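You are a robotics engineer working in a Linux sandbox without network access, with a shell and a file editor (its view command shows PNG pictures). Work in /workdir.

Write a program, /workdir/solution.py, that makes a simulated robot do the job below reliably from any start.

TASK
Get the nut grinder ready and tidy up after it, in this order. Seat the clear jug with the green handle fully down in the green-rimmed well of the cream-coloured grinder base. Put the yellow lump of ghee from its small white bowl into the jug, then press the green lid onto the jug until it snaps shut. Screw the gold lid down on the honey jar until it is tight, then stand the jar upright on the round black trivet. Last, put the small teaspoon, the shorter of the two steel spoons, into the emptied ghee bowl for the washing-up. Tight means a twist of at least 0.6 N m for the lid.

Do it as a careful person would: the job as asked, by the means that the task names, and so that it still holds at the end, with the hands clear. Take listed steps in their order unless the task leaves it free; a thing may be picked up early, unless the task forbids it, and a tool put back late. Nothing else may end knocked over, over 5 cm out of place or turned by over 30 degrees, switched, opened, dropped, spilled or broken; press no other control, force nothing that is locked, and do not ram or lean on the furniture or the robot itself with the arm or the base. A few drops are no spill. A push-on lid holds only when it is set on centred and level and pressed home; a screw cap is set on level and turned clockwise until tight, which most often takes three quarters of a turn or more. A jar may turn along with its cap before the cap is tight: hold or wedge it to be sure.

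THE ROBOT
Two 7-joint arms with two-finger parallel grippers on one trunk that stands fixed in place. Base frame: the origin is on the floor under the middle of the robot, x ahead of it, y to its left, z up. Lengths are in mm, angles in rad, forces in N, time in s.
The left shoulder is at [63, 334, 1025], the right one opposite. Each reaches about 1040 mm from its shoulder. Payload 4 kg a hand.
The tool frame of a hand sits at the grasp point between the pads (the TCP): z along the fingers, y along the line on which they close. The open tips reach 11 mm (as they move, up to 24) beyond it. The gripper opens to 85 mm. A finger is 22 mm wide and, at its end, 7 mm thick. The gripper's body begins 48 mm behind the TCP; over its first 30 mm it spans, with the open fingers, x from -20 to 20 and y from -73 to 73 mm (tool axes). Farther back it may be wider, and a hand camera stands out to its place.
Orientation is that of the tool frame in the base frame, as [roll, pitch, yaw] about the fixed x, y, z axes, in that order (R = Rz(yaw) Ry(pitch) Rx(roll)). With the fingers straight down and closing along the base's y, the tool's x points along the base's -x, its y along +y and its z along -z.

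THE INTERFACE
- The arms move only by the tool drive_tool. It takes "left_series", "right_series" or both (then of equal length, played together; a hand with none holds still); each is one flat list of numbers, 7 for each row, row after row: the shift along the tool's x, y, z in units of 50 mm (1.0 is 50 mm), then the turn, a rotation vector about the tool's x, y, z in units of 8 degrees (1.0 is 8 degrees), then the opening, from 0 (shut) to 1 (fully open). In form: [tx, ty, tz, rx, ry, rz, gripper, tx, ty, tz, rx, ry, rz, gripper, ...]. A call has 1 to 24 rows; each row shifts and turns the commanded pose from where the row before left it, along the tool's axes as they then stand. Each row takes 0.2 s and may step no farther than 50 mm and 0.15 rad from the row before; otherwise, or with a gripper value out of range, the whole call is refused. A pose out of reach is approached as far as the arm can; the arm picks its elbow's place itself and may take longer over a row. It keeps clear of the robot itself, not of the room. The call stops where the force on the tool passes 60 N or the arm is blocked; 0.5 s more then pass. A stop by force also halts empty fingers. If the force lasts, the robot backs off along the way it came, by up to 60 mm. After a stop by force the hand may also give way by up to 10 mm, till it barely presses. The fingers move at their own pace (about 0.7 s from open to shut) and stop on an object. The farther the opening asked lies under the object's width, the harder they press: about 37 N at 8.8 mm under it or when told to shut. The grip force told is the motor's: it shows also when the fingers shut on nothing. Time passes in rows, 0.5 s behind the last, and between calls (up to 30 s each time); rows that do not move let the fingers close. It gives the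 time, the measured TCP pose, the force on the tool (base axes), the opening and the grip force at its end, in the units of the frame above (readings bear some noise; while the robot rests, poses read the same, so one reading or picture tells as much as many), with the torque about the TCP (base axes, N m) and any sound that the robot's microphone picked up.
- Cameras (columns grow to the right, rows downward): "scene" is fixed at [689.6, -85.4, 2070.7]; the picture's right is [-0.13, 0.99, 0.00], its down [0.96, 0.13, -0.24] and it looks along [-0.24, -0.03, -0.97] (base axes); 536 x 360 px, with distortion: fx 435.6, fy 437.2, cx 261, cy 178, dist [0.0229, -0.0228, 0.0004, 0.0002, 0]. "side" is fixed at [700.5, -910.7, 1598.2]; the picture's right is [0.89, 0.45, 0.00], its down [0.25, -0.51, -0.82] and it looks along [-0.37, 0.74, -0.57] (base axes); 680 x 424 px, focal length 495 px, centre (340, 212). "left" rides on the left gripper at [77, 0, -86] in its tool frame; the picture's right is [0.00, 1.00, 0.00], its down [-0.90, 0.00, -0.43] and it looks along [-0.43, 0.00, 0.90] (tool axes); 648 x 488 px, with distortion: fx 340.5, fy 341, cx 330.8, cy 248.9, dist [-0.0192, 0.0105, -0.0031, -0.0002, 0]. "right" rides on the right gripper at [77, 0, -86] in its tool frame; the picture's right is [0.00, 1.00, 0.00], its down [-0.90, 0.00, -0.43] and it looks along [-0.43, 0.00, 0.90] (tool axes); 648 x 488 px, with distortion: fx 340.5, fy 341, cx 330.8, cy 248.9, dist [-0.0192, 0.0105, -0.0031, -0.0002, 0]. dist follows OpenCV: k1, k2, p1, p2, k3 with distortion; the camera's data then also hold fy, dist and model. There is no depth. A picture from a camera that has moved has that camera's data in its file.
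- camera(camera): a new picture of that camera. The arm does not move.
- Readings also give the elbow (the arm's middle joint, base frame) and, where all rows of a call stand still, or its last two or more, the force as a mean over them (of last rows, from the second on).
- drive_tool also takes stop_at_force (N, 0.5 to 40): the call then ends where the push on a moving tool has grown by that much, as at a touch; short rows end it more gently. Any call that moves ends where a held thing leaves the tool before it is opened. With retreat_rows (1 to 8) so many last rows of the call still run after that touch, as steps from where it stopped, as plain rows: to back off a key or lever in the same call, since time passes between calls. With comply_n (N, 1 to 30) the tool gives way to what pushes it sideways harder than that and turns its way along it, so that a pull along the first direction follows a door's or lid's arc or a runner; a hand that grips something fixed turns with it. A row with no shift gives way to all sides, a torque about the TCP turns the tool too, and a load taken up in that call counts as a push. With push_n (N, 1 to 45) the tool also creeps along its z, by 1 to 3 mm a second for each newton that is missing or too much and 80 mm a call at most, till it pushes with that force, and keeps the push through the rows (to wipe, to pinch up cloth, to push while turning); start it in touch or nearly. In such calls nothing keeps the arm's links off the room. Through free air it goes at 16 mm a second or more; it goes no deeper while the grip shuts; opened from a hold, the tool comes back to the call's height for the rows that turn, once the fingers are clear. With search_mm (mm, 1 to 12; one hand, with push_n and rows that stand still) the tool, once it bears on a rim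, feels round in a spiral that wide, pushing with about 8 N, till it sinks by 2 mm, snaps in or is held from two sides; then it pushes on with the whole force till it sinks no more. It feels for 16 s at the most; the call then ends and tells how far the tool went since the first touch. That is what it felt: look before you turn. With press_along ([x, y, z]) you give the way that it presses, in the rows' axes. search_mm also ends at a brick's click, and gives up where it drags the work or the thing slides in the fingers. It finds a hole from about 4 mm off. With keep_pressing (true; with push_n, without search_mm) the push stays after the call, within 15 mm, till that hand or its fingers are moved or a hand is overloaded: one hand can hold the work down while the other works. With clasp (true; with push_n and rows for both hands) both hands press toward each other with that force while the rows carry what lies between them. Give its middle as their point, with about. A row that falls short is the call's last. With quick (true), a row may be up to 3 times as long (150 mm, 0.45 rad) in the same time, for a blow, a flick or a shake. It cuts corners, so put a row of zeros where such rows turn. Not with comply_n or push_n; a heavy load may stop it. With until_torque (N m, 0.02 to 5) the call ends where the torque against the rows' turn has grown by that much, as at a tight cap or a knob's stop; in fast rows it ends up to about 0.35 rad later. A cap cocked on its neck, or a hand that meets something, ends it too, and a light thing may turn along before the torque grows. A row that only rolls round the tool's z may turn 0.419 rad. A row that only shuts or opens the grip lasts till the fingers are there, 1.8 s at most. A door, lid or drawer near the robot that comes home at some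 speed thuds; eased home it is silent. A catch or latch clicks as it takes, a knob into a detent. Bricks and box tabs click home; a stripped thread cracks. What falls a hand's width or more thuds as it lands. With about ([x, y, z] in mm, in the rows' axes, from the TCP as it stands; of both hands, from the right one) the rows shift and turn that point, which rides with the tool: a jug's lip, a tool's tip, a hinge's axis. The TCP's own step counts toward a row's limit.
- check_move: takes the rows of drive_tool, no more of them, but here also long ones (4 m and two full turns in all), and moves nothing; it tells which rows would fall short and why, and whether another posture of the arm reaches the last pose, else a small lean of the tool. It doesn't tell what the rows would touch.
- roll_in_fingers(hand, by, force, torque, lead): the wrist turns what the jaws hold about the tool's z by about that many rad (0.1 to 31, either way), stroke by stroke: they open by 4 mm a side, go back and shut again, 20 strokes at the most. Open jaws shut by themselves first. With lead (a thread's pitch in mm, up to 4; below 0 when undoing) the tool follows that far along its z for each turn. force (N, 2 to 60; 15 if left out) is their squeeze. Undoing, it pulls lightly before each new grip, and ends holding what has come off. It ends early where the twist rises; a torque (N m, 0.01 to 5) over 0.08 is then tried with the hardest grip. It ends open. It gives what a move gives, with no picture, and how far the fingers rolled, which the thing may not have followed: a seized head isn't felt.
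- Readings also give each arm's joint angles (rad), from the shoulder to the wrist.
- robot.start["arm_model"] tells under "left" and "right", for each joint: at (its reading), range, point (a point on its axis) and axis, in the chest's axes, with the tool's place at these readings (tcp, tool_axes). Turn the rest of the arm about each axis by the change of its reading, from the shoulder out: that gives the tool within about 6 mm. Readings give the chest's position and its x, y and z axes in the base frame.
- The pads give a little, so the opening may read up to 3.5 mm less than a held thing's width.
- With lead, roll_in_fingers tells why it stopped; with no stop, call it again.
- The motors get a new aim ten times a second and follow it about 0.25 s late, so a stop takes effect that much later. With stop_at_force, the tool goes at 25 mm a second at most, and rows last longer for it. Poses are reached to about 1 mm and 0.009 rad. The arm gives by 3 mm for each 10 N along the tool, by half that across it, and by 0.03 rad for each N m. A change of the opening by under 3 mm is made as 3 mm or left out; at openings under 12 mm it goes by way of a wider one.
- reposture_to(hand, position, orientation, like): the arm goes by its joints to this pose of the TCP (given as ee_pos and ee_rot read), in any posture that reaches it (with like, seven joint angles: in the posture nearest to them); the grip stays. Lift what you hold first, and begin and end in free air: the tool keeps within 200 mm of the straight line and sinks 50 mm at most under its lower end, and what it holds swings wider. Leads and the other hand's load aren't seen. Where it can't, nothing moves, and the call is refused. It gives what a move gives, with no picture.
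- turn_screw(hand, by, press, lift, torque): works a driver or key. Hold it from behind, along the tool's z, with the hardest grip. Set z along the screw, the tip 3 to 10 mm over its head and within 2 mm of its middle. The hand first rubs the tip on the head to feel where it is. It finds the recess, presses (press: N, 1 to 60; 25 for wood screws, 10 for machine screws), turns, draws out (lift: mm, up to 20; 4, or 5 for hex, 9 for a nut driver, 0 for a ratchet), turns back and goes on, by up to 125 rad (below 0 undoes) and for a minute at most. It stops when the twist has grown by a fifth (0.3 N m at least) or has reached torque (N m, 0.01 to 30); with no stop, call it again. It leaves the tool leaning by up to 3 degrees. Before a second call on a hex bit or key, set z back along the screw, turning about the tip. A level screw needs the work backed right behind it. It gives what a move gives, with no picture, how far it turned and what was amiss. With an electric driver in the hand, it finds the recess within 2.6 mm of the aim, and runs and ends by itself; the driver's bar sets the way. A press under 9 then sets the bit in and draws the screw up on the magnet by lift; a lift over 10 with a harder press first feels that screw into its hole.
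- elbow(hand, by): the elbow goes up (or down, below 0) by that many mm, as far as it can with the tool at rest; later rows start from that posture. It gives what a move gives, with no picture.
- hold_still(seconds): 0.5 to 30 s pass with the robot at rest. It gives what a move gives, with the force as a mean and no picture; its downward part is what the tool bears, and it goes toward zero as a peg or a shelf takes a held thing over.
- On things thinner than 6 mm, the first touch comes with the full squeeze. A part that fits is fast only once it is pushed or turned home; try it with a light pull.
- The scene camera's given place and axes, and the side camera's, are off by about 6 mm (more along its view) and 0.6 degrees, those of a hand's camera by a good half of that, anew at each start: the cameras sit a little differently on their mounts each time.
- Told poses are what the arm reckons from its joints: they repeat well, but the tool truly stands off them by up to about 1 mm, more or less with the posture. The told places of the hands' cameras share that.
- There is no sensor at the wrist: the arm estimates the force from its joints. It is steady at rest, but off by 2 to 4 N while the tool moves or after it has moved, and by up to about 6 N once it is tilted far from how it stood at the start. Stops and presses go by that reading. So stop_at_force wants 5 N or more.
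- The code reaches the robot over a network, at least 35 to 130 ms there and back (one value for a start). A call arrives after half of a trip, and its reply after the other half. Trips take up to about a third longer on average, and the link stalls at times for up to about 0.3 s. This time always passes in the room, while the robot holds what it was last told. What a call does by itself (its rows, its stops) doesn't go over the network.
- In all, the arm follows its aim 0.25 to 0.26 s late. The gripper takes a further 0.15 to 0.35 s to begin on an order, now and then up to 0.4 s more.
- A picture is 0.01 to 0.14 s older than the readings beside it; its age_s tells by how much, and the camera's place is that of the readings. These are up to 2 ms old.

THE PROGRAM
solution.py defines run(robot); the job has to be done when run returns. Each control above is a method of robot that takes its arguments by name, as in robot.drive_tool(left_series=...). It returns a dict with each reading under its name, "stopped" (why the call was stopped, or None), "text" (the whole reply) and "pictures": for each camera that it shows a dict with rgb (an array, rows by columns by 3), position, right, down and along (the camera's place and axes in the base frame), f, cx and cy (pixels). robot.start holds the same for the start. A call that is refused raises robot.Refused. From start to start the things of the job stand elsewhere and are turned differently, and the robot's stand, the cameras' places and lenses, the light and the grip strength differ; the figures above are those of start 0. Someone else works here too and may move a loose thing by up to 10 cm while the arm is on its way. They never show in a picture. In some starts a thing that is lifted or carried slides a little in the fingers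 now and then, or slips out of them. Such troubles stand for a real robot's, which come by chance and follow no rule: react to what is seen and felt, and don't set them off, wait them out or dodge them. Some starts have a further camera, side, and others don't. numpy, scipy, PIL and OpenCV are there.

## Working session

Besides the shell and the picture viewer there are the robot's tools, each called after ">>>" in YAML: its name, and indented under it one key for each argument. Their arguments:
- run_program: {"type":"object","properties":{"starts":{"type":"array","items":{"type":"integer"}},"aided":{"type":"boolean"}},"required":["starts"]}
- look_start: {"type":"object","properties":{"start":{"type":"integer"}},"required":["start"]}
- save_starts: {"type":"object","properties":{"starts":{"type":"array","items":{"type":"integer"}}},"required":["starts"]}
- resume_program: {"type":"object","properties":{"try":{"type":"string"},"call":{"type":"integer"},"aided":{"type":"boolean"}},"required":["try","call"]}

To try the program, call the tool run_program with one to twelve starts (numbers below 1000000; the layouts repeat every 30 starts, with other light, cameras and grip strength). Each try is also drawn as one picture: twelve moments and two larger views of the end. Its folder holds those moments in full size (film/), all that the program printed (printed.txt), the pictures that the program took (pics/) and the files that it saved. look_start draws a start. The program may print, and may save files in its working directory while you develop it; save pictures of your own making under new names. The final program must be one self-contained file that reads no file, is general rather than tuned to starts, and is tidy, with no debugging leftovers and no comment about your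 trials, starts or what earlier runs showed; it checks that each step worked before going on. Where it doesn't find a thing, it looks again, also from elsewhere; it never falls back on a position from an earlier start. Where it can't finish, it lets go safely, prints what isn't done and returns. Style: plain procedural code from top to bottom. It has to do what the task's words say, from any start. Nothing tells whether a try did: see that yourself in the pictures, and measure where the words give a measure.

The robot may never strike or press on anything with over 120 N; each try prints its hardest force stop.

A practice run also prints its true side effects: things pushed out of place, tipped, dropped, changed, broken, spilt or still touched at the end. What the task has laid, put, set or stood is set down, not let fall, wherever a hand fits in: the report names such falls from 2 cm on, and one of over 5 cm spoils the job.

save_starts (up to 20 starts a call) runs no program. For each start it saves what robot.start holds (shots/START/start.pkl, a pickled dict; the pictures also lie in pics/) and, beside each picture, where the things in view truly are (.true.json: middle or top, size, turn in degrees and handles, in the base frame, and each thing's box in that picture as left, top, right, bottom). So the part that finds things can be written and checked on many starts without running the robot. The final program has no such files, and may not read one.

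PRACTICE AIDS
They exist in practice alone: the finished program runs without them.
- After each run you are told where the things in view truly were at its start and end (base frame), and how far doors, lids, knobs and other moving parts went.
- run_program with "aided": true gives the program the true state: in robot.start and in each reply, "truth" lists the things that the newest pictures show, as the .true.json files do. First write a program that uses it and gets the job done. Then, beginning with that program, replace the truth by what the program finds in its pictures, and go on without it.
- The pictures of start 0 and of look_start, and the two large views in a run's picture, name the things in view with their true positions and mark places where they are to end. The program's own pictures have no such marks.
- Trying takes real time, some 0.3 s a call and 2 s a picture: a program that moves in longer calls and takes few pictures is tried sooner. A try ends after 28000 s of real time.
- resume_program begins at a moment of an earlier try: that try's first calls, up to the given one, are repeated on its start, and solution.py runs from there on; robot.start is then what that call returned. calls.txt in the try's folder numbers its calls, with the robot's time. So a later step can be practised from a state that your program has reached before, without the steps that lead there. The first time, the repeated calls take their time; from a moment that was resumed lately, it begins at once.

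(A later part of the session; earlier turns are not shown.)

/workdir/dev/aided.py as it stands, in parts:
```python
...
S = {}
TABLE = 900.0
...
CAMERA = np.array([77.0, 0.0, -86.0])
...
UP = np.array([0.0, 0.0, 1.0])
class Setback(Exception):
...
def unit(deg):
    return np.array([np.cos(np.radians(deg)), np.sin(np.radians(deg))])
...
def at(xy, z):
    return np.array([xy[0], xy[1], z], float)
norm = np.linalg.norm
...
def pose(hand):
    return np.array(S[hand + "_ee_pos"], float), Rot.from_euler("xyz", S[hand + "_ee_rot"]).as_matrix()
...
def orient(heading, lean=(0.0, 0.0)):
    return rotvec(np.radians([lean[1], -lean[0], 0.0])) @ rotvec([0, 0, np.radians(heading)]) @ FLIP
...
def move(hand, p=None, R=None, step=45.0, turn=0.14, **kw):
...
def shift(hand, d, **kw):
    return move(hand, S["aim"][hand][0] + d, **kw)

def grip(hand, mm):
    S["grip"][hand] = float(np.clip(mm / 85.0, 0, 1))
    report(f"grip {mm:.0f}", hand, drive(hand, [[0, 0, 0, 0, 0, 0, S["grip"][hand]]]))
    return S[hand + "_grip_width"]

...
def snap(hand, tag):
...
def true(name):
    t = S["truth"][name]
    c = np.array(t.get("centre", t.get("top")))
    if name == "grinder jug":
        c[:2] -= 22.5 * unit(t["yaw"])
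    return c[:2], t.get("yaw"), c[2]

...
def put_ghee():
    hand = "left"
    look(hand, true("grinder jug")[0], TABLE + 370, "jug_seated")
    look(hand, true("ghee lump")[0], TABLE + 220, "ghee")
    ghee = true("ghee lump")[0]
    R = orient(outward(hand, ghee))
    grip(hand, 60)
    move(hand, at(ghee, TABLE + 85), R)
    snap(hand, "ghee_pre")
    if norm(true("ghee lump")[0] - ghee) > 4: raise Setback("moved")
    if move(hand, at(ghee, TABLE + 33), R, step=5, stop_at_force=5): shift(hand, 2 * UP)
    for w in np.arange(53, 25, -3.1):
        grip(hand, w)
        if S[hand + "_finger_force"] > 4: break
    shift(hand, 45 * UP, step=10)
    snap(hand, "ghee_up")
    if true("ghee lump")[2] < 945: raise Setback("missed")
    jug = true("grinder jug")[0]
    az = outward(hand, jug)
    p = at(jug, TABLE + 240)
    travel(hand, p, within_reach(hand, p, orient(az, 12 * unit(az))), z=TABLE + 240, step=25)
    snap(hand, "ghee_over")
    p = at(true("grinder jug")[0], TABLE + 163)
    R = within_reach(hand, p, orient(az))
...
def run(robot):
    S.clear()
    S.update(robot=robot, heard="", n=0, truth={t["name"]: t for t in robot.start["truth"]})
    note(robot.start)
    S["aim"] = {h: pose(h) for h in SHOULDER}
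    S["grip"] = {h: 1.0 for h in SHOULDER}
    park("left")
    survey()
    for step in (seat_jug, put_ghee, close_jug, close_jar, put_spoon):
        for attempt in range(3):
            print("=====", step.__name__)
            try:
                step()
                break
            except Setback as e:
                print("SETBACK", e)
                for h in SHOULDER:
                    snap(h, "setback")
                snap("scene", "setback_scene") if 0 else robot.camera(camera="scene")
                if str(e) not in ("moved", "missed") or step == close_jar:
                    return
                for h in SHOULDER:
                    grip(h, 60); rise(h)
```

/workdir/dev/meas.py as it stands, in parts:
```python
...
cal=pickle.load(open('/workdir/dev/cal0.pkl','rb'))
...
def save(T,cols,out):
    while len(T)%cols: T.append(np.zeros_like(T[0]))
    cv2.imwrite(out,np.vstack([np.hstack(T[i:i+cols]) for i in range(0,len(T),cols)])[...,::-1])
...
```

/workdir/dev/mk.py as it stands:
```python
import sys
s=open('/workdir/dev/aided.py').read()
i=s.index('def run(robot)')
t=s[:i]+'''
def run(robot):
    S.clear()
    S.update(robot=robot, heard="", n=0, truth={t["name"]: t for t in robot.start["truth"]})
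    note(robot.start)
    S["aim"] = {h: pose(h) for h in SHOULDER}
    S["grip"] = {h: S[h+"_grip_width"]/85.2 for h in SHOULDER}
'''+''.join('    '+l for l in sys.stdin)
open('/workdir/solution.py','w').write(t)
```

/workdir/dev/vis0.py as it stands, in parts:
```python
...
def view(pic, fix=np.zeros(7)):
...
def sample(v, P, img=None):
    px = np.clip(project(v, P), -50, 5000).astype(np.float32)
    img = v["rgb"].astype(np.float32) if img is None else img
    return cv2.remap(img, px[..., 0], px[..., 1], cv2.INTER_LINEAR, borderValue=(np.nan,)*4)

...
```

```bash
cd /workdir; cat $(ls -d runs/* | tail -1)/printed.txt | grep -v "truth:" | cut -c1-150
```

```text
98.3 grip 57 l [533.5, 384.5, 985.3] F[0.1, -0.4, 1.5] w57.3 f0.1 
99.1 move l [534.4, 384.6, 950.4] F[0.2, 0.6, 3.1] w57.3 f0.1 
101.0 move l [534.4, 384.8, 935.6] F[0.6, 0.6, 3.3] w57.3 f0.1 ['stopped in row 7 (left hand): the force on the tool changed by as much as was asked; 
102.2 grip 54 l [534.3, 384.7, 935.9] F[-0.1, 0.2, 2.6] w52.0 f3.0 
103.0 move l [534.7, 384.5, 934.4] F[-0.1, 1.7, 4.4] w52.0 f2.5 
104.0 grip 50 l [534.8, 384.5, 934.2] F[0.5, 1.5, 4.9] w49.9 f3.8 
104.9 move l [534.9, 384.8, 933.5] F[1.0, 2.5, 8.5] w49.9 f3.0 
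105.9 move l [534.7, 384.8, 933.5] F[1.4, 2.5, 6.8] w49.9 f3.4 
107.4 grip 47 l [534.5, 384.9, 933.0] F[-1.2, 1.8, 6.2] w46.7 f1.5 
     ghee [534.0, 385.0, 919.0] [[508.0, 396.0, 923.0], [520.0, 361.0, 922.0], [562.0, 369.0, 916.0], [555.0, 405.0, 920.0]] 939.0
108.5 move l [534.0, 384.8, 941.2] F[-0.5, 0.3, 0.6] w46.7 f1.3 
     ghee [534.0, 385.0, 927.0] [[508.0, 396.0, 931.0], [519.0, 361.0, 930.0], [561.0, 369.0, 924.0], [555.0, 405.0, 928.0]] 946.0
110.4 move l [534.6, 385.0, 971.7] F[-0.9, 0.2, -0.6] w46.7 f1.5 
     ghee [534.0, 385.0, 957.0] [[508.0, 396.0, 961.0], [520.0, 362.0, 960.0], [562.0, 369.0, 954.0], [555.0, 405.0, 958.0]] 976.0
1.7 46.7
     ghee [534.0, 385.0, 957.0] [[508.0, 396.0, 961.0], [520.0, 362.0, 960.0], [562.0, 369.0, 954.0], [555.0, 405.0, 958.0]] 976.0
123.8 move l [534.6, 384.4, 933.3] F[-1.3, -1.0, 3.5] w46.7 f2.2 ['stopped in row 8 (left hand): the force on the tool changed by as much as was asked
125.0 grip 57 l [534.9, 384.5, 934.1] F[-1.1, 0.0, 3.0] w56.8 f0.1 
125.8 move l [534.2, 384.4, 950.2] F[-2.1, -0.2, 0.6] w56.8 f0.0 
127.6 move l [534.5, 384.5, 935.6] F[-0.1, -0.1, 3.0] w56.8 f0.0 ['stopped in row 6 (left hand): the force on the tool changed by as much as was asked
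129.3 grip 54 l [534.3, 384.4, 935.6] F[-0.8, 0.1, 2.3] w53.6 f0.0 
130.1 move l [534.7, 384.8, 934.2] F[-1.1, 1.3, 3.9] w53.6 f0.0 
132.1 grip 50 l [534.4, 384.6, 933.5] F[0.0, 0.9, 3.1] w50.8 f0.0 
132.9 move l [534.4, 384.6, 933.3] F[-1.3, 0.6, 7.6] w50.8 f0.0 
133.8 move l [534.5, 384.6, 933.3] F[-0.9, 0.7, 6.3] w50.8 f0.1 
134.8 grip 47 l [534.9, 384.6, 933.2] F[-0.1, 0.4, 5.1] w46.0 f4.1 
     ghee [534.0, 385.0, 919.0] [[508.0, 395.0, 924.0], [520.0, 361.0, 922.0], [562.0, 369.0, 916.0], [555.0, 405.0, 920.0]] 939.0
135.9 move l [533.9, 385.3, 942.1] F[1.7, 0.4, 0.1] w45.5 f2.6 
     ghee [533.0, 386.0, 927.0] [[507.0, 396.0, 932.0], [518.0, 362.0, 931.0], [561.0, 369.0, 924.0], [554.0, 406.0, 928.0]] 947.0
137.8 move l [533.9, 384.4, 971.7] F[1.5, -0.2, -2.3] w45.5 f3.1 
     ghee [533.0, 385.0, 957.0] [[507.0, 395.0, 961.0], [519.0, 361.0, 960.0], [561.0, 368.0, 954.0], [554.0, 405.0, 958.0]] 977.0
3.6 45.5
     ghee [533.0, 385.0, 957.0] [[507.0, 395.0, 961.0], [519.0, 361.0, 960.0], [561.0, 368.0, 954.0], [554.0, 405.0, 958.0]] 976.0
150.7 move l [534.4, 385.0, 1139.5] F[-0.5, 0.0, 0.3] w45.5 f3.0 
155.5 move l [430.3, -90.3, 1140.2] F[0.8, 0.4, -1.4] w45.5 f3.1 
     ghee [432.0, -91.0, 1126.0] [[404.0, -93.0, 1126.0], [434.0, -124.0, 1128.0], [460.0, -97.0, 1132.0], [431.0, -65.0, 1128.0]] 1142.0
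157.0 move l [430.9, -90.8, 1088.6] F[0.0, -1.1, 2.2] w45.5 f2.4 
     ghee [431.0, -90.0, 1074.0] [[403.0, -92.0, 1077.0], [433.0, -122.0, 1071.0], [459.0, -96.0, 1074.0], [425.0, -63.0, 1078.0]] 1093.0
158.3 grip 55 l [431.0, -90.7, 1088.8] F[0.2, -0.8, 2.3] w55.7 f0.2 
     ghee [430.0, -70.0, 1004.0] [[405.0, -78.0, 1012.0], [445.0, -87.0, 1012.0], [456.0, -63.0, 1004.0], [412.0, -51.0, 1004.0]] 1031.0
159.5 move l [430.2, -90.4, 1165.4] F[0.2, -0.2, 1.3] w55.7 f0.0 
```

```bash
cd /workdir; python - <<'E'
s=open('dev/aided.py').read()
a=s.index('    grip(hand, 60)\n    move(hand, at(ghee, TABLE + 85), R)')
b=s.index('    shift(hand, 45 * UP, step=10)\n    snap(hand, "ghee_up")')
s=s[:a]+'''    grip(hand, 58)
    move(hand, at(ghee, TABLE + 85), R)
    snap(hand, "ghee_pre")
    if norm(true("ghee lump")[0] - ghee) > 4: raise Setback("moved")
    move(hand, at(ghee, TABLE + 30), R, step=4, stop_at_force=5)
    w = 58
    while w > 30 and (w > 52 or S[hand + "_finger_force"] < 2.2):
        w -= 3.6
        grip(hand, w)
        shift(hand, -1.8 * UP * (w > 50))
'''+s[b:]
s=s.replace('''                if str(e) not in ("moved", "missed") or step == close_jar:''','''                if (str(e) not in ("moved", "missed") and "held thing" not in str(e)) or step == close_jar:''')
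open('dev/aided.py','w').write(s)
open('solution.py','w').write(s)
E
```

```text
(no output)
```

>>> run_program:
  starts: [3]
  aided: true

```text
start 3: the program ran to its end; ended at 406 s after 283 calls; force stops 0; side effects: none; picture: runs/015_start3/film.png
truly, at the start (base frame, mm): grinder jug middle [491.0, -292.0, 955.0], turned 4.0 degrees; grinder well top [430.0, -90.0, 973.0], turned 90.0 degrees; ghee lump middle [534.0, 385.0, 919.0]; honey jar middle [327.0, 194.0, 948.0], turned -82.0 degrees; trivet middle [365.0, 360.0, 909.0], turned 93.0 degrees; teaspoon middle [580.0, -130.0, 907.0], turned 90.0 degrees; ghee bowl middle [535.0, 385.0, 925.0], turned 90.0 degrees; nut grinder middle [443.0, -90.0, 944.0], turned 90.0 degrees; nut grinder plug middle [337.0, -280.0, 978.0], turned 90.0 degrees; lid middle [410.0, 210.0, 907.0], turned 90.0 degrees; pulse key middle [519.0, -90.0, 931.0], slid to -0.0 (shut 0.0, open 2.0); nut grinder cord middle [372.0, -228.0, 910.0]; pumpkin seed bowl middle [540.0, 269.0, 925.0], turned 90.0 degrees; grinder beater middle [472.0, -293.0, 916.0], turned to 0.0 degrees (shut 0.0, open 360.0); grinder lid middle [570.0, 30.0, 918.0], turned 90.0 degrees; cashew bowl middle [596.0, 168.0, 925.0], turned 90.0 degrees
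truly, at the end (base frame, mm): grinder jug middle [409.0, -85.0, 1029.0], turned 166.0 degrees; grinder well top [430.0, -90.0, 973.0], turned 90.0 degrees; ghee lump middle [430.0, -93.0, 1017.0]; honey jar middle [364.0, 344.0, 966.0], turned -82.0 degrees; trivet middle [363.0, 344.0, 909.0], turned 96.0 degrees; teaspoon middle [558.0, 416.0, 941.0], turned -127.0 degrees; ghee bowl middle [535.0, 386.0, 925.0], turned 87.0 degrees; lid middle [364.0, 344.0, 1010.0], turned 64.0 degrees; nut grinder plug middle [337.0, -280.0, 978.0], turned 90.0 degrees; side plate middle [430.0, -500.0, 910.0], turned 90.0 degrees; nut grinder cord middle [372.0, -228.0, 910.0]; pumpkin seed bowl middle [540.0, 269.0, 925.0], turned 90.0 degrees; date middle [607.0, 313.0, 941.0], turned 90.0 degrees; grinder lid middle [430.0, -90.0, 1093.0], turned 88.0 degrees; wooden spatula middle [590.0, 595.0, 906.0], turned 178.0 degrees; cardamom bowl middle [636.0, 442.0, 925.0], turned 90.0 degrees
truly, parts that move: pulse key slides from 0 (shut) to 2 (open) mm: -0 at the start, -0 to -0 on the way, -0 at the end; grinder beater turns from 0 (shut) to 360 (open) degrees: 0 at the start, -0.5 to 0 on the way, -0.5 at the end; kitchen scale tare button slides from 0 (shut) to 2 (open) mm: -0 at the start, -0 to -0 on the way, -0 at the end
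300.5, 341.1, 1164.9] F[0.1, 1.4, -0.4] w85.1 f0.1 
349.3 move l [492.3, 380.3, 1165.5] F[1.1, -0.4, 1.7] w85.1 f0.0 
351.2 move l [492.2, 380.2, 1052.3] F[-0.9, 0.6, 1.1] w85.1 f0.0 
352.6 move l [492.6, 380.2, 1165.1] F[1.6, 0.2, -0.1] w85.1 f0.0 
354.2 move l [349.3, 461.5, 1200.3] F[0.5, -2.1, 1.3] w85.1 f0.0 
355.4 grip 85 r [350.5, -462.3, 1200.3] F[0.4, -0.6, 0.9] w85.1 f0.0 
358.6 move r [540.8, -146.7, 1164.7] F[0.5, 0.5, -0.6] w85.1 f0.0 
360.1 move r [540.6, -145.4, 1142.2] F[0.1, 0.0, 0.2] w85.1 f0.1 
361.9 grip 28 r [540.6, -145.5, 1142.1] F[0.1, -0.1, 0.1] w27.6 f0.0 
365.9 move r [581.0, -126.2, 1165.5] F[-1.0, 0.0, 0.8] w27.6 f0.3 
367.3 move r [579.7, -124.5, 985.1] F[-0.8, 0.4, 0.4] w27.6 f0.0 
370.5 move r [580.4, -125.0, 924.6] F[0.2, -0.7, 1.5] w27.6 f0.2 
371.9 grip 0 r [580.4, -125.1, 925.8] F[-0.2, -0.6, 1.1] w6.0 f32.1 
373.3 move r [580.1, -124.9, 956.0] F[0.5, -1.0, -0.7] w6.0 f31.8 
    truth: teaspoon [580.0, -130.0, 907.0] -> [580.0, -130.0, 937.0] 90.0 1
lean 39
375.4 move r [580.4, -125.2, 1164.6] F[-0.6, -1.3, -0.7] w6.0 f31.7 
380.8 move r [503.7, 338.6, 1164.0] F[1.4, -0.3, 1.1] w6.0 f32.1 
383.2 move r [548.3, 405.0, 1027.1] F[0.2, -0.6, -0.1] w6.0 f32.3 
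    truth: teaspoon [580.0, -130.0, 937.0] -> [557.0, 419.0, 1017.0] -124.0 42
385.1 move r [548.2, 405.2, 976.8] F[1.3, -0.3, 0.8] w6.0 f32.9 
389.1 move r [548.5, 405.4, 950.8] F[-0.7, -1.1, 2.1] w6.0 f31.7 ['stopped in row 16 (right hand): the force on the tool changed by as much as was asked; the commanded pose now ']
    truth: teaspoon [557.0, 419.0, 1017.0] -> [557.0, 418.0, 941.0] -124.0 29
   {'name': 'teaspoon', 'centre': [557.0, 418.0, 941.0], 'size': [140.0, 29.0, 14.0], 'yaw': -124.0, 'tilt': 29, 'foot_top_z': [900.0, 981.0], 'handles': [[566.0, 432.0, 950.0]]}
390.4 grip 25 r [548.7, 404.9, 951.5] F[1.1, -0.7, 1.2] w24.8 f0.0 
   {'name': 'teaspoon', 'centre': [558.0, 416.0, 941.0], 'size': [140.0, 29.0, 14.0], 'yaw': -127.0, 'tilt': 31, 'foot_top_z': [899.0, 983.0], 'handles': [[568.0, 430.0, 951.0]]}
392.1 move r [520.2, 363.8, 1012.9] F[0.3, -0.4, -0.2] w24.8 f0.0 
394.0 move r [520.4, 363.3, 1165.8] F[2.2, 0.0, 0.2] w24.8 f0.1 
398.4 move r [349.3, -463.1, 1200.1] F[-0.1, 0.2, 0.9] w24.8 f0.0 
400.8 move l [492.2, 381.0, 1164.9] F[1.1, -0.9, 0.2] w85.1 f0.2 
402.7 move l [492.5, 379.6, 1053.2] F[-1.2, 0.0, 0.8] w85.1 f0.1 
404.1 move l [492.4, 380.2, 1164.9] F[0.6, 0.4, 0.3] w85.1 f0.1 
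405.7 move l [350.0, 461.9, 1200.8] F[0.9, -2.2, 2.2] w85.1 f0.0
```

```bash
cd /workdir; sed -n '/===== put_ghee/,/===== put_spoon/p' runs/015_start3/printed.txt | cut -c1-135
```

```text
===== put_ghee
90.5 move l [400.9, -57.6, 1162.4] F[-2.9, -0.1, 0.3] w85.1 f0.2 
94.0 move l [491.6, 377.9, 1165.1] F[0.9, -0.2, 1.5] w85.1 f0.1 
96.1 move l [491.4, 379.7, 1012.5] F[2.1, -1.2, 0.1] w85.1 f0.1 
97.7 grip 58 l [491.4, 379.7, 1012.5] F[2.3, -1.1, 0.2] w58.4 f0.1 
99.0 move l [533.7, 385.5, 984.4] F[0.4, -0.1, 3.0] w58.4 f0.1 
102.7 move l [533.8, 384.8, 936.2] F[-0.1, 0.7, 2.4] w58.0 f0.1 ['stopped in row 14 (left hand): the force on the tool changed by as mu
104.0 grip 54 l [533.8, 384.8, 936.5] F[-0.5, 0.6, 2.8] w52.4 f1.4 
104.8 move l [533.8, 384.8, 935.2] F[0.9, 0.8, 3.8] w55.7 f0.1 
106.0 grip 51 l [533.6, 384.6, 934.6] F[0.2, 0.4, 3.3] w50.4 f2.6 
106.8 move l [533.8, 384.6, 933.8] F[-1.2, 0.5, 5.1] w50.4 f3.5 
108.4 move l [533.8, 385.1, 978.1] F[0.4, -0.2, 0.4] w50.4 f2.3 
    truth: ghee lump [534.0, 385.0, 919.0] -> [534.0, 386.0, 962.0] None None
110.5 move l [533.7, 384.7, 1139.8] F[-1.3, -0.9, -0.3] w49.9 f2.4 
115.2 move l [429.8, -91.2, 1139.2] F[1.4, 1.0, -0.2] w49.9 f1.6 
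    truth: ghee lump [534.0, 386.0, 962.0] -> [433.0, -94.0, 1123.0] None None
116.8 move l [429.2, -91.0, 1086.8] F[0.9, -0.2, 2.4] w49.9 f2.2 
118.4 move l [429.5, -90.9, 1062.5] F[-0.4, -0.8, 3.6] w49.9 f2.4 
119.4 grip 55 l [429.4, -90.9, 1062.7] F[-0.7, -0.7, 3.7] w55.2 f0.0 
    truth: ghee lump [433.0, -94.0, 1123.0] -> [429.0, -93.0, 1017.0] None None
120.9 grip 35 l [429.4, -91.0, 1062.6] F[-0.6, -0.8, 3.8] w35.2 f0.0 
122.7 move l [429.2, -90.3, 1164.4] F[0.0, -0.2, 1.5] w35.2 f0.1 
124.1 move l [401.2, -58.8, 1162.6] F[1.6, -1.4, 1.6] w35.2 f0.1 
128.0 move l [350.9, 461.1, 1200.7] F[-1.5, -0.1, 2.0] w35.2 f0.1 
===== close_jug
131.3 move r [392.5, -114.3, 1162.7] F[-0.2, 1.3, -1.0] w24.8 f0.0 
133.8 grip 85 r [392.6, -113.7, 1162.8] F[-0.4, 0.3, -0.5] w84.9 f0.0 
135.4 move r [534.2, 6.2, 1164.1] F[-0.1, 0.7, -0.4] w84.9 f0.0 
136.6 move r [534.0, 5.7, 1053.6] F[-0.6, 0.0, 0.4] w84.9 f0.2 
138.2 grip 55 r [534.0, 5.6, 1053.2] F[0.0, 0.5, -0.3] w54.7 f0.1 
139.4 move r [569.6, 30.4, 988.2] F[-0.3, 0.6, 0.7] w54.7 f0.0 
142.3 move r [569.6, 29.9, 938.1] F[0.5, -0.5, -0.4] w54.7 f0.1 
144.1 grip 0 r [569.8, 30.0, 938.3] F[0.4, -0.5, 0.1] w32.9 f34.1 
145.4 move r [569.6, 30.3, 968.7] F[-0.3, 0.0, -1.1] w32.9 f33.8 
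    truth: grinder lid [570.0, 30.0, 918.0] -> [570.0, 31.0, 948.0] 90.0 0
147.7 move r [568.9, 30.7, 1143.6] F[1.2, 0.3, -2.1] w32.9 f33.9 
149.9 move r [430.1, -90.8, 1137.5] F[1.6, 1.3, -1.0] w32.9 f34.0 
    truth: grinder lid [570.0, 31.0, 948.0] -> [429.0, -91.0, 1117.0] 88.0 0
  lid (array([429., -91.]), 88.0, np.float64(1117.0)) 0 (array([429.83165384, -90.44324265]), 166.0, np.float64(1029.0))
151.0 move r [431.1, -90.3, 1127.7] F[0.0, -0.5, -0.6] w32.9 f34.1 
152.8 move r [430.9, -90.0, 1121.4] F[0.1, 0.2, -1.0] w32.9 f33.9 ['stopped in row 6 (right hand): the force on the tool changed by as 
153.6 move r [431.0, -90.0, 1120.4] F[-0.7, 0.1, 0.6] w32.9 f34.2 
154.4 move r [431.1, -90.0, 1117.6] F[0.6, -0.1, -0.5] w32.9 f33.8 
155.2 move r [431.0, -90.1, 1117.0] F[-1.0, 0.2, 2.3] w32.9 f34.1 
156.0 move r [431.0, -89.8, 1116.1] F[-1.0, 0.4, 4.4] w32.9 f34.7 
156.8 move r [430.3, -90.2, 1114.9] F[-1.5, 0.0, 5.9] w32.9 f34.1 
157.7 move SHORT [-1. -0.  5.] [ 0.   -0.01  0.  ] r [430.3, -90.2, 1114.8] F[-2.4, -0.3, 9.7] w32.9 f33.9 
158.5 move SHORT [-1. -0.  7.] [ 0.   -0.01  0.  ] r [430.3, -90.1, 1114.8] F[-2.8, -0.3, 13.4] w32.9 f33.9 
159.3 move SHORT [-1. -0.  9.] [ 0.   -0.01  0.  ] r [430.2, -90.1, 1114.7] F[-1.8, -0.2, 16.2] w32.9 f33.6 
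160.1 move SHORT [-1. -0. 10.] [ 0.   -0.01  0.  ] r [429.9, -90.1, 1113.6] F[-2.0, -1.6, 18.1] w32.9 f34.1 ['heard: snap']
161.7 grip 55 r [429.9, -90.3, 1113.5] F[1.0, 0.1, 0.3] w55.2 f0.1 
162.7 move r [431.1, -90.1, 1164.1] F[0.1, 0.1, 0.4] w55.2 f0.0 
163.9 move r [394.1, -114.1, 1182.6] F[0.7, 0.6, -0.6] w55.2 f0.0 
    truth: grinder lid [429.0, -91.0, 1117.0] -> [430.0, -90.0, 1093.0] 88.0 0
  lid (array([430., -90.]), 88.0, np.float64(1093.0)) heard: snap
166.8 move r [349.1, -462.4, 1200.3] F[0.6, 1.5, -0.6] w55.2 f0.1 
===== close_jar
169.2 grip 85 l [349.6, 462.1, 1200.3] F[2.1, 1.6, 0.5] w85.1 f0.1 
170.6 move l [303.7, 354.2, 1164.4] F[-0.4, 0.5, 2.3] w85.1 f0.0 
171.4 move l [303.7, 354.0, 1132.6] F[0.3, 0.5, 0.2] w85.1 f0.0 
172.3 move l [302.9, 354.1, 1165.3] F[1.6, 0.1, 1.0] w85.1 f0.0 
173.9 move l [269.5, 222.5, 1165.0] F[-1.4, 3.7, 0.7] w85.1 f0.0 
175.0 move l [270.5, 222.6, 1093.7] F[-0.2, 0.0, 2.2] w85.1 f0.1 
176.1 move l [269.9, 223.0, 1164.6] F[-0.7, -0.7, 1.0] w85.1 f0.1 
179.1 move l [350.5, 461.2, 1200.9] F[-0.4, -1.0, 0.5] w85.1 f0.0 
180.2 grip 76 r [348.8, -461.9, 1200.4] F[0.0, -0.2, 0.1] w75.9 f0.0 
183.8 move r [385.8, 174.8, 1164.6] F[0.8, -0.9, 0.5] w75.9 f0.1 
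185.1 move r [386.9, 174.2, 1033.8] F[-0.6, -0.1, 1.2] w76.4 f0.0 
187.6 move r [409.7, 209.7, 1030.3] F[-1.4, -1.6, 0.3] w75.9 f0.0 
188.6 move r [410.5, 209.9, 965.9] F[1.1, 0.5, 0.8] w76.4 f0.1 
191.1 move r [409.7, 209.7, 920.6] F[0.1, -0.2, 0.9] w75.9 f0.1 
192.8 grip 0 r [409.7, 209.6, 920.5] F[0.2, -0.2, 1.2] w58.4 f33.7 
194.2 move r [409.8, 209.6, 945.4] F[-0.8, -0.3, -0.7] w58.4 f33.7 
    truth: lid [410.0, 210.0, 907.0] -> [410.0, 210.0, 932.0] 90.0 0
196.5 move r [409.5, 209.8, 1164.1] F[1.0, -0.2, -0.8] w58.4 f33.8 
199.5 move r [390.2, -110.5, 1164.4] F[0.3, 0.5, -0.1] w58.4 f34.1 
    truth: lid [410.0, 210.0, 932.0] -> [390.0, -110.0, 1151.0] 59.0 0
212.3 repose l [324.0, 272.2, 1134.3] F[-0.7, -3.2, 0.6] w85.1 f0.0 
[-0.733, 0.318, 0.052, 2.051, 2.272, -1.895, -0.56]
215.1 move l [324.7, 273.0, 963.4] F[-0.2, -3.6, -0.5] w85.1 f0.0 
217.7 move SHORT [0. 2. 2.] [ 0.04  0.   -0.  ] l [327.0, 196.4, 949.3] F[-2.8, 4.6, 12.0] w85.1 f0.1 
219.4 grip 0 l [326.9, 196.3, 949.5] F[-2.3, 2.2, 11.5] w69.2 f33.4 
    truth: trivet [365.0, 360.0, 909.0] -> [363.0, 344.0, 909.0] 96.0 0
psi -87.7990880014205 -52.7990880014205 -105.00075212834572
222.5 move r [327.0, 163.8, 1164.5] F[0.2, 0.1, -0.1] w58.4 f33.8 
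224.1 move r [327.4, 193.8, 1051.0] F[0.1, -0.2, 1.3] w58.4 f33.9 
225.5 move r [327.6, 193.6, 1029.9] F[0.4, 0.4, -0.2] w58.4 f33.7 
    truth: lid [390.0, -110.0, 1151.0] -> [328.0, 193.0, 1017.0] 26.0 0
   (array([327., 194.]), 26.0, np.float64(1017.0)) (array([327., 193.]), -82.0, np.float64(948.0))
226.8 move r [327.0, 193.2, 1019.9] F[0.1, -0.1, 0.9] w58.4 f33.7 
228.4 move r [327.2, 193.3, 1016.4] F[-0.3, -0.1, 1.7] w58.4 f33.4 ['stopped in row 5 (right hand): the force on the tool changed by as
    truth: lid [327.0, 194.0, 1017.0] -> [327.0, 193.0, 1003.0] 26.0 0
   (array([327., 193.]), 26.0, np.float64(1003.0)) (array([327., 192.]), -82.0, np.float64(948.0))
229.4 move r [327.1, 193.3, 1016.4] F[-0.1, -0.2, 3.7] w58.4 f33.5 
   turn 8 twist -0.16 z 1012.9 Fz -0.3 lw 69.2
   turn 16 twist -0.07 z 1013.8 Fz -0.5 lw 69.2
   turn 24 twist -0.14 z 1013.8 Fz 0.4 lw 69.2
   turn 32 twist -0.25 z 1013.5 Fz 0.0 lw 69.2
   turn 40 twist -0.35 z 1013.3 Fz 0.6 lw 69.2
   turn 48 twist -0.33 z 1013.1 Fz 1.0 lw 69.2
   turn 52 twist -0.34 z 1013.0 Fz 0.7 lw 69.2
236.2 grip 68 r [327.7, 192.9, 1013.0] F[-0.9, -0.2, 0.8] w68.3 f0.0 
238.2 move r [327.5, 193.0, 1016.0] F[-0.2, -0.6, -0.3] w68.3 f0.0 
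240.0 grip 0 r [326.9, 193.0, 1016.7] F[-2.1, -3.1, 2.0] w58.4 f33.8 
240.8 move r [327.0, 193.0, 1016.7] F[-2.4, -4.2, 5.4] w58.4 f33.9 
   turn 60 twist -0.10 z 1016.6 Fz 3.3 lw 69.2
   turn 68 twist -0.04 z 1016.5 Fz 3.9 lw 69.2
   turn 76 twist -0.11 z 1016.4 Fz 4.6 lw 69.2
   turn 84 twist 0.01 z 1016.3 Fz 3.1 lw 69.2
   turn 92 twist -0.09 z 1016.2 Fz 4.3 lw 69.2
   turn 100 twist 0.07 z 1015.9 Fz 4.5 lw 69.2
   turn 104 twist -0.02 z 1015.9 Fz 4.4 lw 69.2
247.9 grip 68 r [327.1, 193.4, 1012.6] F[-1.0, 0.1, 0.6] w68.3 f0.0 
249.9 move r [328.0, 193.0, 1015.5] F[0.0, -0.1, -0.3] w68.3 f0.0 
251.6 grip 0 r [327.0, 193.1, 1016.2] F[-1.6, -3.6, 2.8] w58.4 f33.7 
252.4 move r [327.0, 193.0, 1016.1] F[-1.1, -2.1, 5.2] w58.4 f33.7 
   turn 112 twist -0.05 z 1016.1 Fz 5.5 lw 69.2
   turn 120 twist -0.01 z 1016.0 Fz 4.0 lw 69.2
   turn 128 twist -0.06 z 1015.9 Fz 3.9 lw 69.2
   turn 136 twist -0.02 z 1015.8 Fz 6.2 lw 69.2
   turn 144 twist -0.07 z 1015.7 Fz 3.5 lw 69.2
   turn 152 twist -0.15 z 1015.7 Fz 2.8 lw 69.2
   turn 157 twist 0.02 z 1016.0 Fz 4.4 lw 69.2
259.9 grip 68 r [326.9, 193.1, 1016.0] F[0.7, -0.3, -0.4] w68.3 f0.0 
262.0 move r [327.3, 193.5, 1015.5] F[0.2, 0.2, -0.2] w68.3 f0.1 
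263.9 grip 0 r [326.7, 192.6, 1016.3] F[-0.9, -0.3, 3.0] w58.9 f33.3 
264.7 move r [326.8, 192.6, 1016.3] F[-0.5, -0.2, 4.9] w58.9 f33.8 
   turn 165 twist 0.01 z 1016.2 Fz 5.8 lw 69.2
   turn 173 twist -0.02 z 1016.1 Fz 5.9 lw 69.2
   turn 181 twist -0.09 z 1016.0 Fz 7.8 lw 69.2
   turn 189 twist -0.23 z 1015.9 Fz 6.6 lw 69.2
   turn 197 twist 0.01 z 1015.8 Fz 7.3 lw 69.2
   turn 205 twist 0.03 z 1015.8 Fz 7.7 lw 69.2
   turn 209 twist -0.07 z 1015.7 Fz 5.8 lw 69.2
272.1 grip 68 r [326.9, 193.0, 1015.6] F[-0.6, 0.4, 0.0] w68.3 f0.2 
274.1 move r [327.6, 193.4, 1014.7] F[0.0, 0.4, -0.1] w68.3 f0.2 
276.0 grip 0 r [326.5, 193.0, 1015.7] F[-0.3, 0.2, 2.4] w58.9 f33.6 
276.8 move r [326.5, 192.9, 1015.6] F[-0.1, -0.7, 5.3] w58.9 f34.1 
   turn 217 twist -0.13 z 1015.6 Fz 4.7 lw 69.2
   turn 225 twist 0.04 z 1015.5 Fz 4.7 lw 69.2
   turn 233 twist 0.05 z 1015.4 Fz 4.9 lw 69.2
   turn 241 twist -0.02 z 1015.3 Fz 4.6 lw 69.2
   turn 249 twist -0.11 z 1015.2 Fz 5.2 lw 69.2
   turn 257 twist -0.12 z 1014.9 Fz 5.9 lw 69.2
   turn 261 twist -0.10 z 1014.9 Fz 5.1 lw 69.2
284.4 grip 68 r [327.1, 193.3, 1014.8] F[-0.1, -0.9, -1.0] w68.3 f0.1 
286.4 move r [326.9, 192.7, 1014.4] F[-0.4, -0.1, -0.5] w68.3 f0.2 
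288.4 grip 0 r [326.8, 192.7, 1015.0] F[-0.1, -1.0, 0.6] w59.1 f34.0 
289.2 move r [326.8, 192.7, 1015.0] F[-0.4, -1.9, 5.4] w59.1 f33.8 
   turn 269 twist -0.03 z 1014.9 Fz 4.3 lw 69.2
   turn 277 twist -0.08 z 1014.9 Fz 6.2 lw 69.2
   turn 285 twist -0.15 z 1014.8 Fz 4.6 lw 69.2
   turn 293 twist 0.08 z 1014.7 Fz 4.0 lw 69.2
   turn 301 twist 0.11 z 1014.6 Fz 4.6 lw 69.2
   turn 309 twist 0.45 z 1014.5 Fz 5.8 lw 69.2
   turn 311 twist 0.62 z 1014.5 Fz 5.2 lw 69.2
   turn 313 twist 0.69 z 1014.5 Fz 4.5 lw 69.2
297.6 grip 68 r [326.5, 192.7, 1014.4] F[0.0, 0.5, -0.3] w68.3 f0.0 
299.6 move r [326.7, 193.1, 1013.7] F[-0.6, -0.7, 0.2] w68.3 f0.1 
301.5 grip 0 r [326.3, 192.8, 1014.6] F[-1.0, -1.6, 0.2] w58.9 f33.5 
302.3 move r [326.3, 192.9, 1014.6] F[-2.6, -2.6, 3.4] w58.9 f33.9 
   turn 321 twist 0.62 z 1014.5 Fz 4.4 lw 69.2
   turn 323 twist 0.58 z 1014.6 Fz 5.3 lw 69.2
   turn 325 twist 0.71 z 1014.7 Fz 4.7 lw 69.2
   turn 327 twist 0.75 z 1014.8 Fz 5.6 lw 69.2
   turn 329 twist 0.71 z 1014.9 Fz 4.8 lw 69.2
   turn 331 twist 0.78 z 1014.9 Fz 3.5 lw 69.2
   turn 333 twist 0.78 z 1014.9 Fz 3.9 lw 69.2
   turn 335 twist 0.85 z 1014.9 Fz 4.6 lw 69.2
   turn 337 twist 1.01 z 1015.0 Fz 5.1 lw 69.2
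311.7 grip 68 r [326.2, 193.5, 1015.0] F[0.0, 0.6, 0.0] w68.3 f0.1 
312.9 move r [326.9, 193.1, 1052.1] F[-0.4, 0.5, -0.1] w68.3 f0.1 
    truth: lid [327.0, 193.0, 1003.0] -> [327.0, 192.0, 992.0] 64.0 0
   (array([327., 192.]), 64.0, np.float64(992.0)) (array([327., 192.]), -82.0, np.float64(948.0))
314.4 move r [326.9, 193.1, 1166.1] F[1.4, -0.4, 0.8] w68.3 f0.0 
318.3 move r [350.5, -462.3, 1200.3] F[0.8, 0.4, 0.7] w68.3 f0.1 
320.5 move SHORT [-0. -1.  2.] [ 0.03 -0.   -0.  ] l [326.6, 192.8, 981.1] F[-2.7, -2.2, -6.6] w69.2 f33.8 
322.7 move SHORT [-1. -0.  6.] [ 0.03 -0.   -0.  ] l [361.9, 343.7, 985.4] F[-1.1, -4.2, -3.8] w69.2 f33.2 
    truth: honey jar [327.0, 192.0, 948.0] -> [362.0, 341.0, 984.0] -82.0 0
    truth: lid [327.0, 192.0, 992.0] -> [362.0, 341.0, 1029.0] 64.0 0
323.6 move SHORT [-0. -1.  7.] [ 0.03 -0.   -0.  ] l [363.5, 346.4, 985.8] F[-0.8, -4.6, -4.8] w69.2 f33.8 
326.7 move l [363.7, 347.0, 967.2] F[-0.4, -3.4, -3.2] w69.2 f33.3 ['stopped in row 12 (left hand): the force on the tool changed by as
327.9 grip 85 l [363.7, 346.9, 967.3] F[-0.7, -3.1, 1.5] w85.1 f0.1 
329.5 move l [360.9, 420.2, 985.7] F[-2.6, -3.8, -0.3] w85.1 f0.0 
    truth: honey jar [362.0, 341.0, 984.0] -> [364.0, 344.0, 966.0] -82.0 0
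    truth: lid [362.0, 341.0, 1029.0] -> [364.0, 344.0, 1010.0] 64.0 0
331.0 move l [360.1, 419.9, 1155.8] F[-0.7, -2.9, -1.9] w85.1 f0.1 
343.0 repose l [350.0, 462.2, 1200.1] F[0.8, -0.3, 2.2] w85.1 f0.0 
[-0.284, 0.023, 0.154, 1.342, -0.002, 1.778, 0.009]
345.1 move l [301.1, 341.4, 1165.2] F[-0.7, 1.4, 2.1] w85.1 f0.1 
346.0 move l [301.0, 341.2, 1142.8] F[1.1, -0.1, 3.5] w85.1 f0.1 
===== put_spoon
```

View /workdir/runs/015_start3/film.png

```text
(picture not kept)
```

```bash
cd /workdir; ls runs/015_start3/film runs/015_start3 | head -90 | tr '\n' ' '; python - <<'E'
from PIL import Image
a=Image.open('/workdir/start0/pics/000_side.png').crop((0,60,240,340)).resize((600,700),Image.LANCZOS)
b=Image.open('/workdir/shots/3/pics/000_scene.png'); print(b.size)
b=b.crop((60,0,460,200)).resize((1200,600),Image.LANCZOS)
W=Image.new('RGB',(1200,1300)); W.paste(a,(0,0)); W.paste(b,(0,700))
c=Image.open('/workdir/start0/pics/000_side.png').crop((320,0,480,130)).resize((600,488),Image.LANCZOS); W.paste(c,(600,0))
W.save('/workdir/m0.png')
E
```

```text
runs/015_start3: 001_survey_right.pkl 002_survey_right.pkl 003_survey_right.pkl 004_survey_right.pkl 005_survey_right.pkl 006_survey_left.pkl 007_survey_left.pkl 008_survey_left.pkl 009_survey_left.pkl 010_survey_left.pkl 011_well.pkl 012_jug.pkl 013_jug_pre.pkl 014_jug_grip.pkl 015_jug_up.pkl 016_jug_over.pkl 017_jug_down.pkl 018_jug_seated.pkl 019_jug_seated.pkl 020_ghee.pkl 021_ghee_pre.pkl 022_ghee_up.pkl 023_ghee_over.pkl 024_ghee_let.pkl 025_ghee_in.pkl 026_jug_filled.pkl 027_glid.pkl 028_glid_pre.pkl 029_glid_grip.pkl 030_glid_up.pkl 031_glid_over.pkl 032_glid_on.pkl 033_trivet.pkl 034_jar.pkl 035_lid.pkl 036_lid_pre.pkl 037_lid_grip.pkl 038_lid_up.pkl 039_lid_wait.pkl 040_jar_pre.pkl 041_jar_grip.pkl 042_both.pkl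 043_both_r.pkl 044_touch.pkl 045_screwed.pkl 046_jar_over.pkl 047_jar_stood.pkl 048_jar_done.pkl 049_bowl.pkl 050_spoon.pkl 051_spoon_pre.pkl 052_spoon_grip.pkl 053_spoon_up.pkl 054_spoon_over.pkl 055_spoon_down.pkl 056_spoon_let.pkl 057_spoon_done.pkl calls.txt film film.png pics printed.txt solution.py  runs/015_start3/film: 00_0s.png 01_24s.png 02_42s.png 03_72s.png 04_96s.png 05_115s.png 06_148s.png 07_176s.png 08_224s.png 09_278s.png 10_327s.png 11_406s.png (536, 360)
```

View /workdir/m0.png

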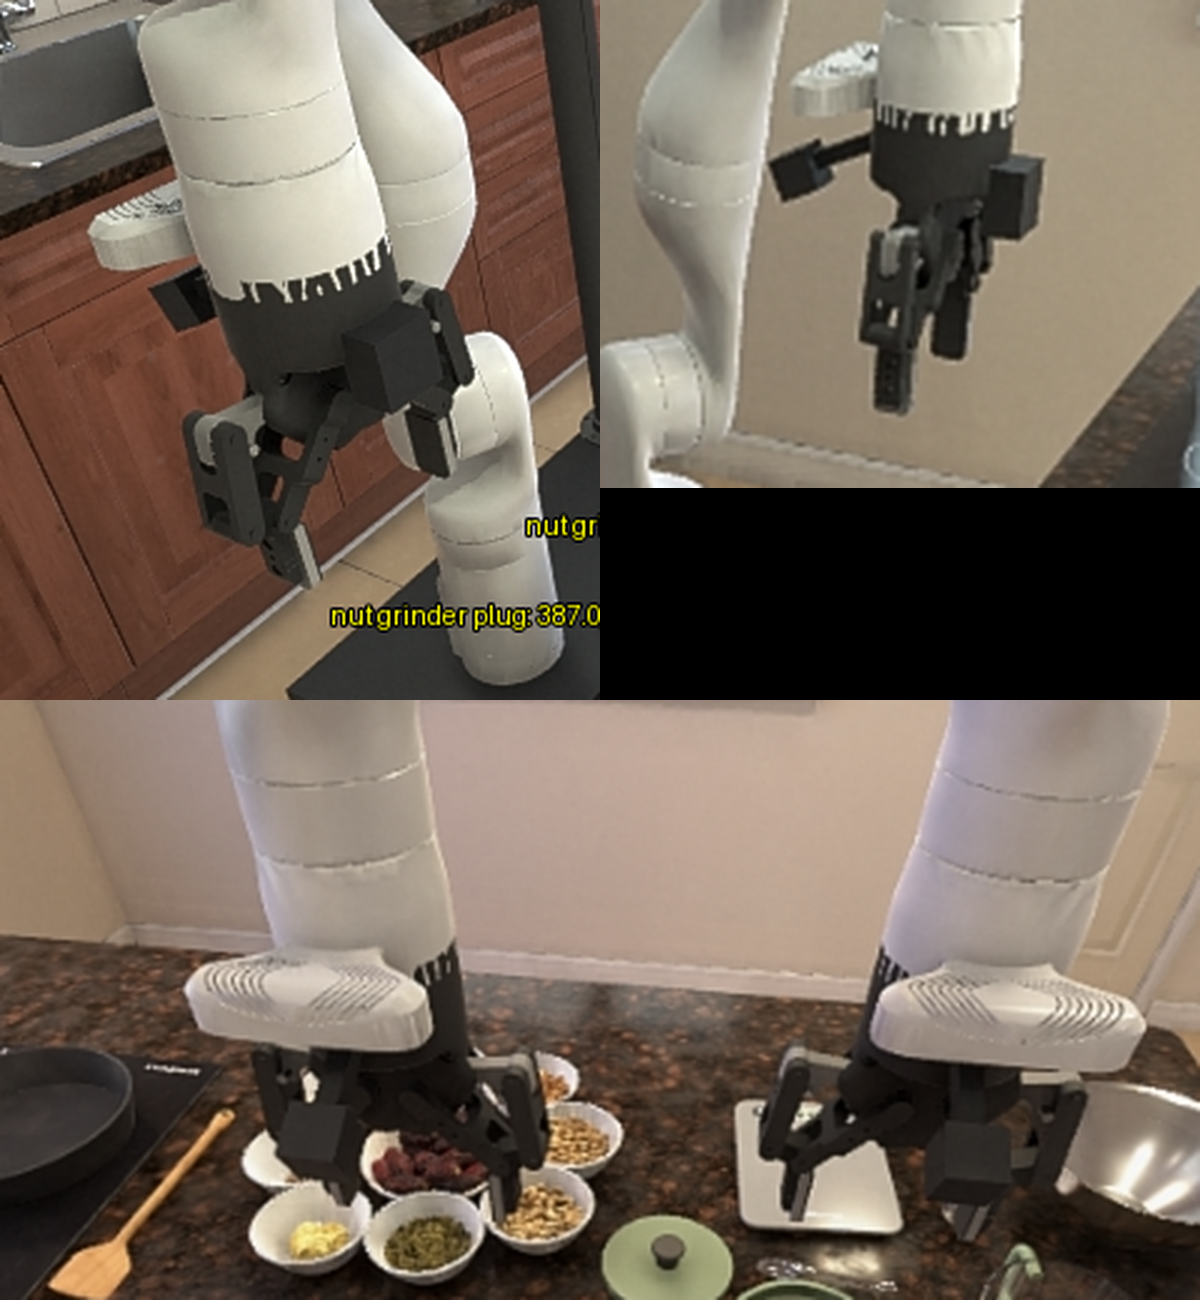

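```bash
cd /workdir; python dev/mk.py <<'E'
S["grip"]["left"]=69/85
move("left",(430,130,1200),orient(0))
def side(hand,cam,psi,tag):
    R=orient(psi,(90+25.5)*unit(psi))
    move(hand,np.array(cam)-R@CAMERA,R)
    pic=snap(hand,tag); pic["other"]=pose("left"); pickle.dump(pic,open(tag+".pkl","wb"))
side("right",(430,-220,1290),90,"a")
move("left",(430,130,1200),orient(90))
side("right",(430,-220,1290),90,"b")
move("left",(430,130,1200),orient(-90))
side("right",(430,-220,1290),90,"c")
E
```

```text
(no output)
```

>>> run_program:
  starts: [0]
  aided: true

```text
start 0: the program ran to its end; ended at 28 s after 11 calls; force stops 0; side effects: none; picture: runs/016_start0/film.png
truly, at the start (base frame, mm): grinder jug middle [570.0, -378.0, 955.0], turned 90.0 degrees; grinder well top [480.0, -190.0, 973.0], turned 90.0 degrees; ghee lump middle [584.0, 285.0, 919.0]; honey jar middle [486.0, -28.0, 948.0], turned 128.0 degrees; trivet middle [400.0, 341.0, 909.0], turned -114.0 degrees; teaspoon middle [630.0, -230.0, 907.0], turned 90.0 degrees; ghee bowl middle [585.0, 285.0, 925.0], turned 90.0 degrees; lid middle [460.0, 110.0, 907.0], turned 90.0 degrees; nut grinder plug middle [387.0, -380.0, 978.0], turned 90.0 degrees; side plate middle [480.0, -600.0, 910.0], turned 90.0 degrees; pumpkin seed bowl middle [590.0, 169.0, 925.0], turned 90.0 degrees; nut grinder middle [493.0, -190.0, 944.0], turned 90.0 degrees; cashew bowl middle [646.0, 68.0, 925.0], turned 90.0 degrees; grinder lid middle [620.0, -70.0, 918.0], turned 90.0 degrees; date middle [674.0, 179.0, 947.0], turned 87.0 degrees; date middle [674.0, 157.0, 936.0], turned 113.0 degrees
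truly, at the end (base frame, mm): grinder jug middle [570.0, -378.0, 955.0], turned 90.0 degrees; grinder well top [480.0, -190.0, 973.0], turned 90.0 degrees; ghee lump middle [584.0, 285.0, 919.0]; honey jar middle [486.0, -28.0, 948.0], turned 128.0 degrees; trivet middle [400.0, 341.0, 909.0], turned -114.0 degrees; teaspoon middle [630.0, -230.0, 907.0], turned 90.0 degrees; ghee bowl middle [585.0, 285.0, 925.0], turned 90.0 degrees; lid middle [460.0, 110.0, 907.0], turned 90.0 degrees; pumpkin seed bowl middle [590.0, 169.0, 925.0], turned 90.0 degrees; nut grinder middle [493.0, -190.0, 944.0], turned 90.0 degrees; date middle [674.0, 179.0, 947.0], turned 87.0 degrees; date middle [657.0, 213.0, 941.0], turned 90.0 degrees; cashew bowl middle [646.0, 68.0, 925.0], turned 90.0 degrees; date middle [674.0, 157.0, 936.0], turned 113.0 degrees; pulse key middle [569.0, -190.0, 931.0], slid to -0.0 (shut 0.0, open 2.0); date middle [671.0, 205.0, 923.0], turned 74.0 degrees
truly, parts that move: pulse key slides from 0 (shut) to 2 (open) mm: -0 at the start, -0 to -0 on the way, -0 at the end
5.3 move l [429.9, 129.9, 1201.0] F[-0.2, -0.7, -0.7] w69.2 f0.0 
17.2 move r [430.1, -109.3, 1258.0] F[-3.1, -1.8, -1.7] w85.2 f0.1 
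20.4 move l [430.0, 130.0, 1200.7] F[0.4, -1.0, -0.5] w69.2 f0.1 
21.2 move r [430.2, -109.4, 1257.6] F[-3.2, -1.7, -1.8] w85.2 f0.0 
26.5 move l [430.3, 129.6, 1200.8] F[-0.3, -0.2, 0.1] w69.2 f0.2 
27.3 move r [430.2, -109.4, 1257.6] F[-3.1, -1.7, -1.4] w85.2 f0.1
```

```bash
cd /workdir; cat > /tmp/g.py <<'E'
import sys; sys.path.insert(0,'/workdir/dev')
from meas import *
T=[]
for n,ax,sg in (('a',0,1),('b',1,1),('c',1,1)):
    p=pickle.load(open(f'/workdir/runs/016_start0/{n}.pkl','rb')); v=view(p,cal['right'][:7]); P,R=p['other']
    u=np.arange(-110,110,.4); w=np.arange(-260,40,.4)
    W,U=np.meshgrid(w,u,indexing='ij')
    G=P+U[...,None]*R[:,ax]+W[...,None]*R[:,2]
    g=np.nan_to_num(sample(v,G)); g=(255*(g/255)**0.5).astype(np.uint8).copy()
    for a in range(-100,101,20):
        for b in range(-240,21,20):
            cv2.circle(g,(int((a+110)/.4),int((b+260)/.4)),2,(0,255,0) if a==0 or b%100==0 else (255,0,0),-1)
    T.append(g)
save(T,3,'/workdir/m0.png')
E
python /tmp/g.py
```

```text
(no output)
```

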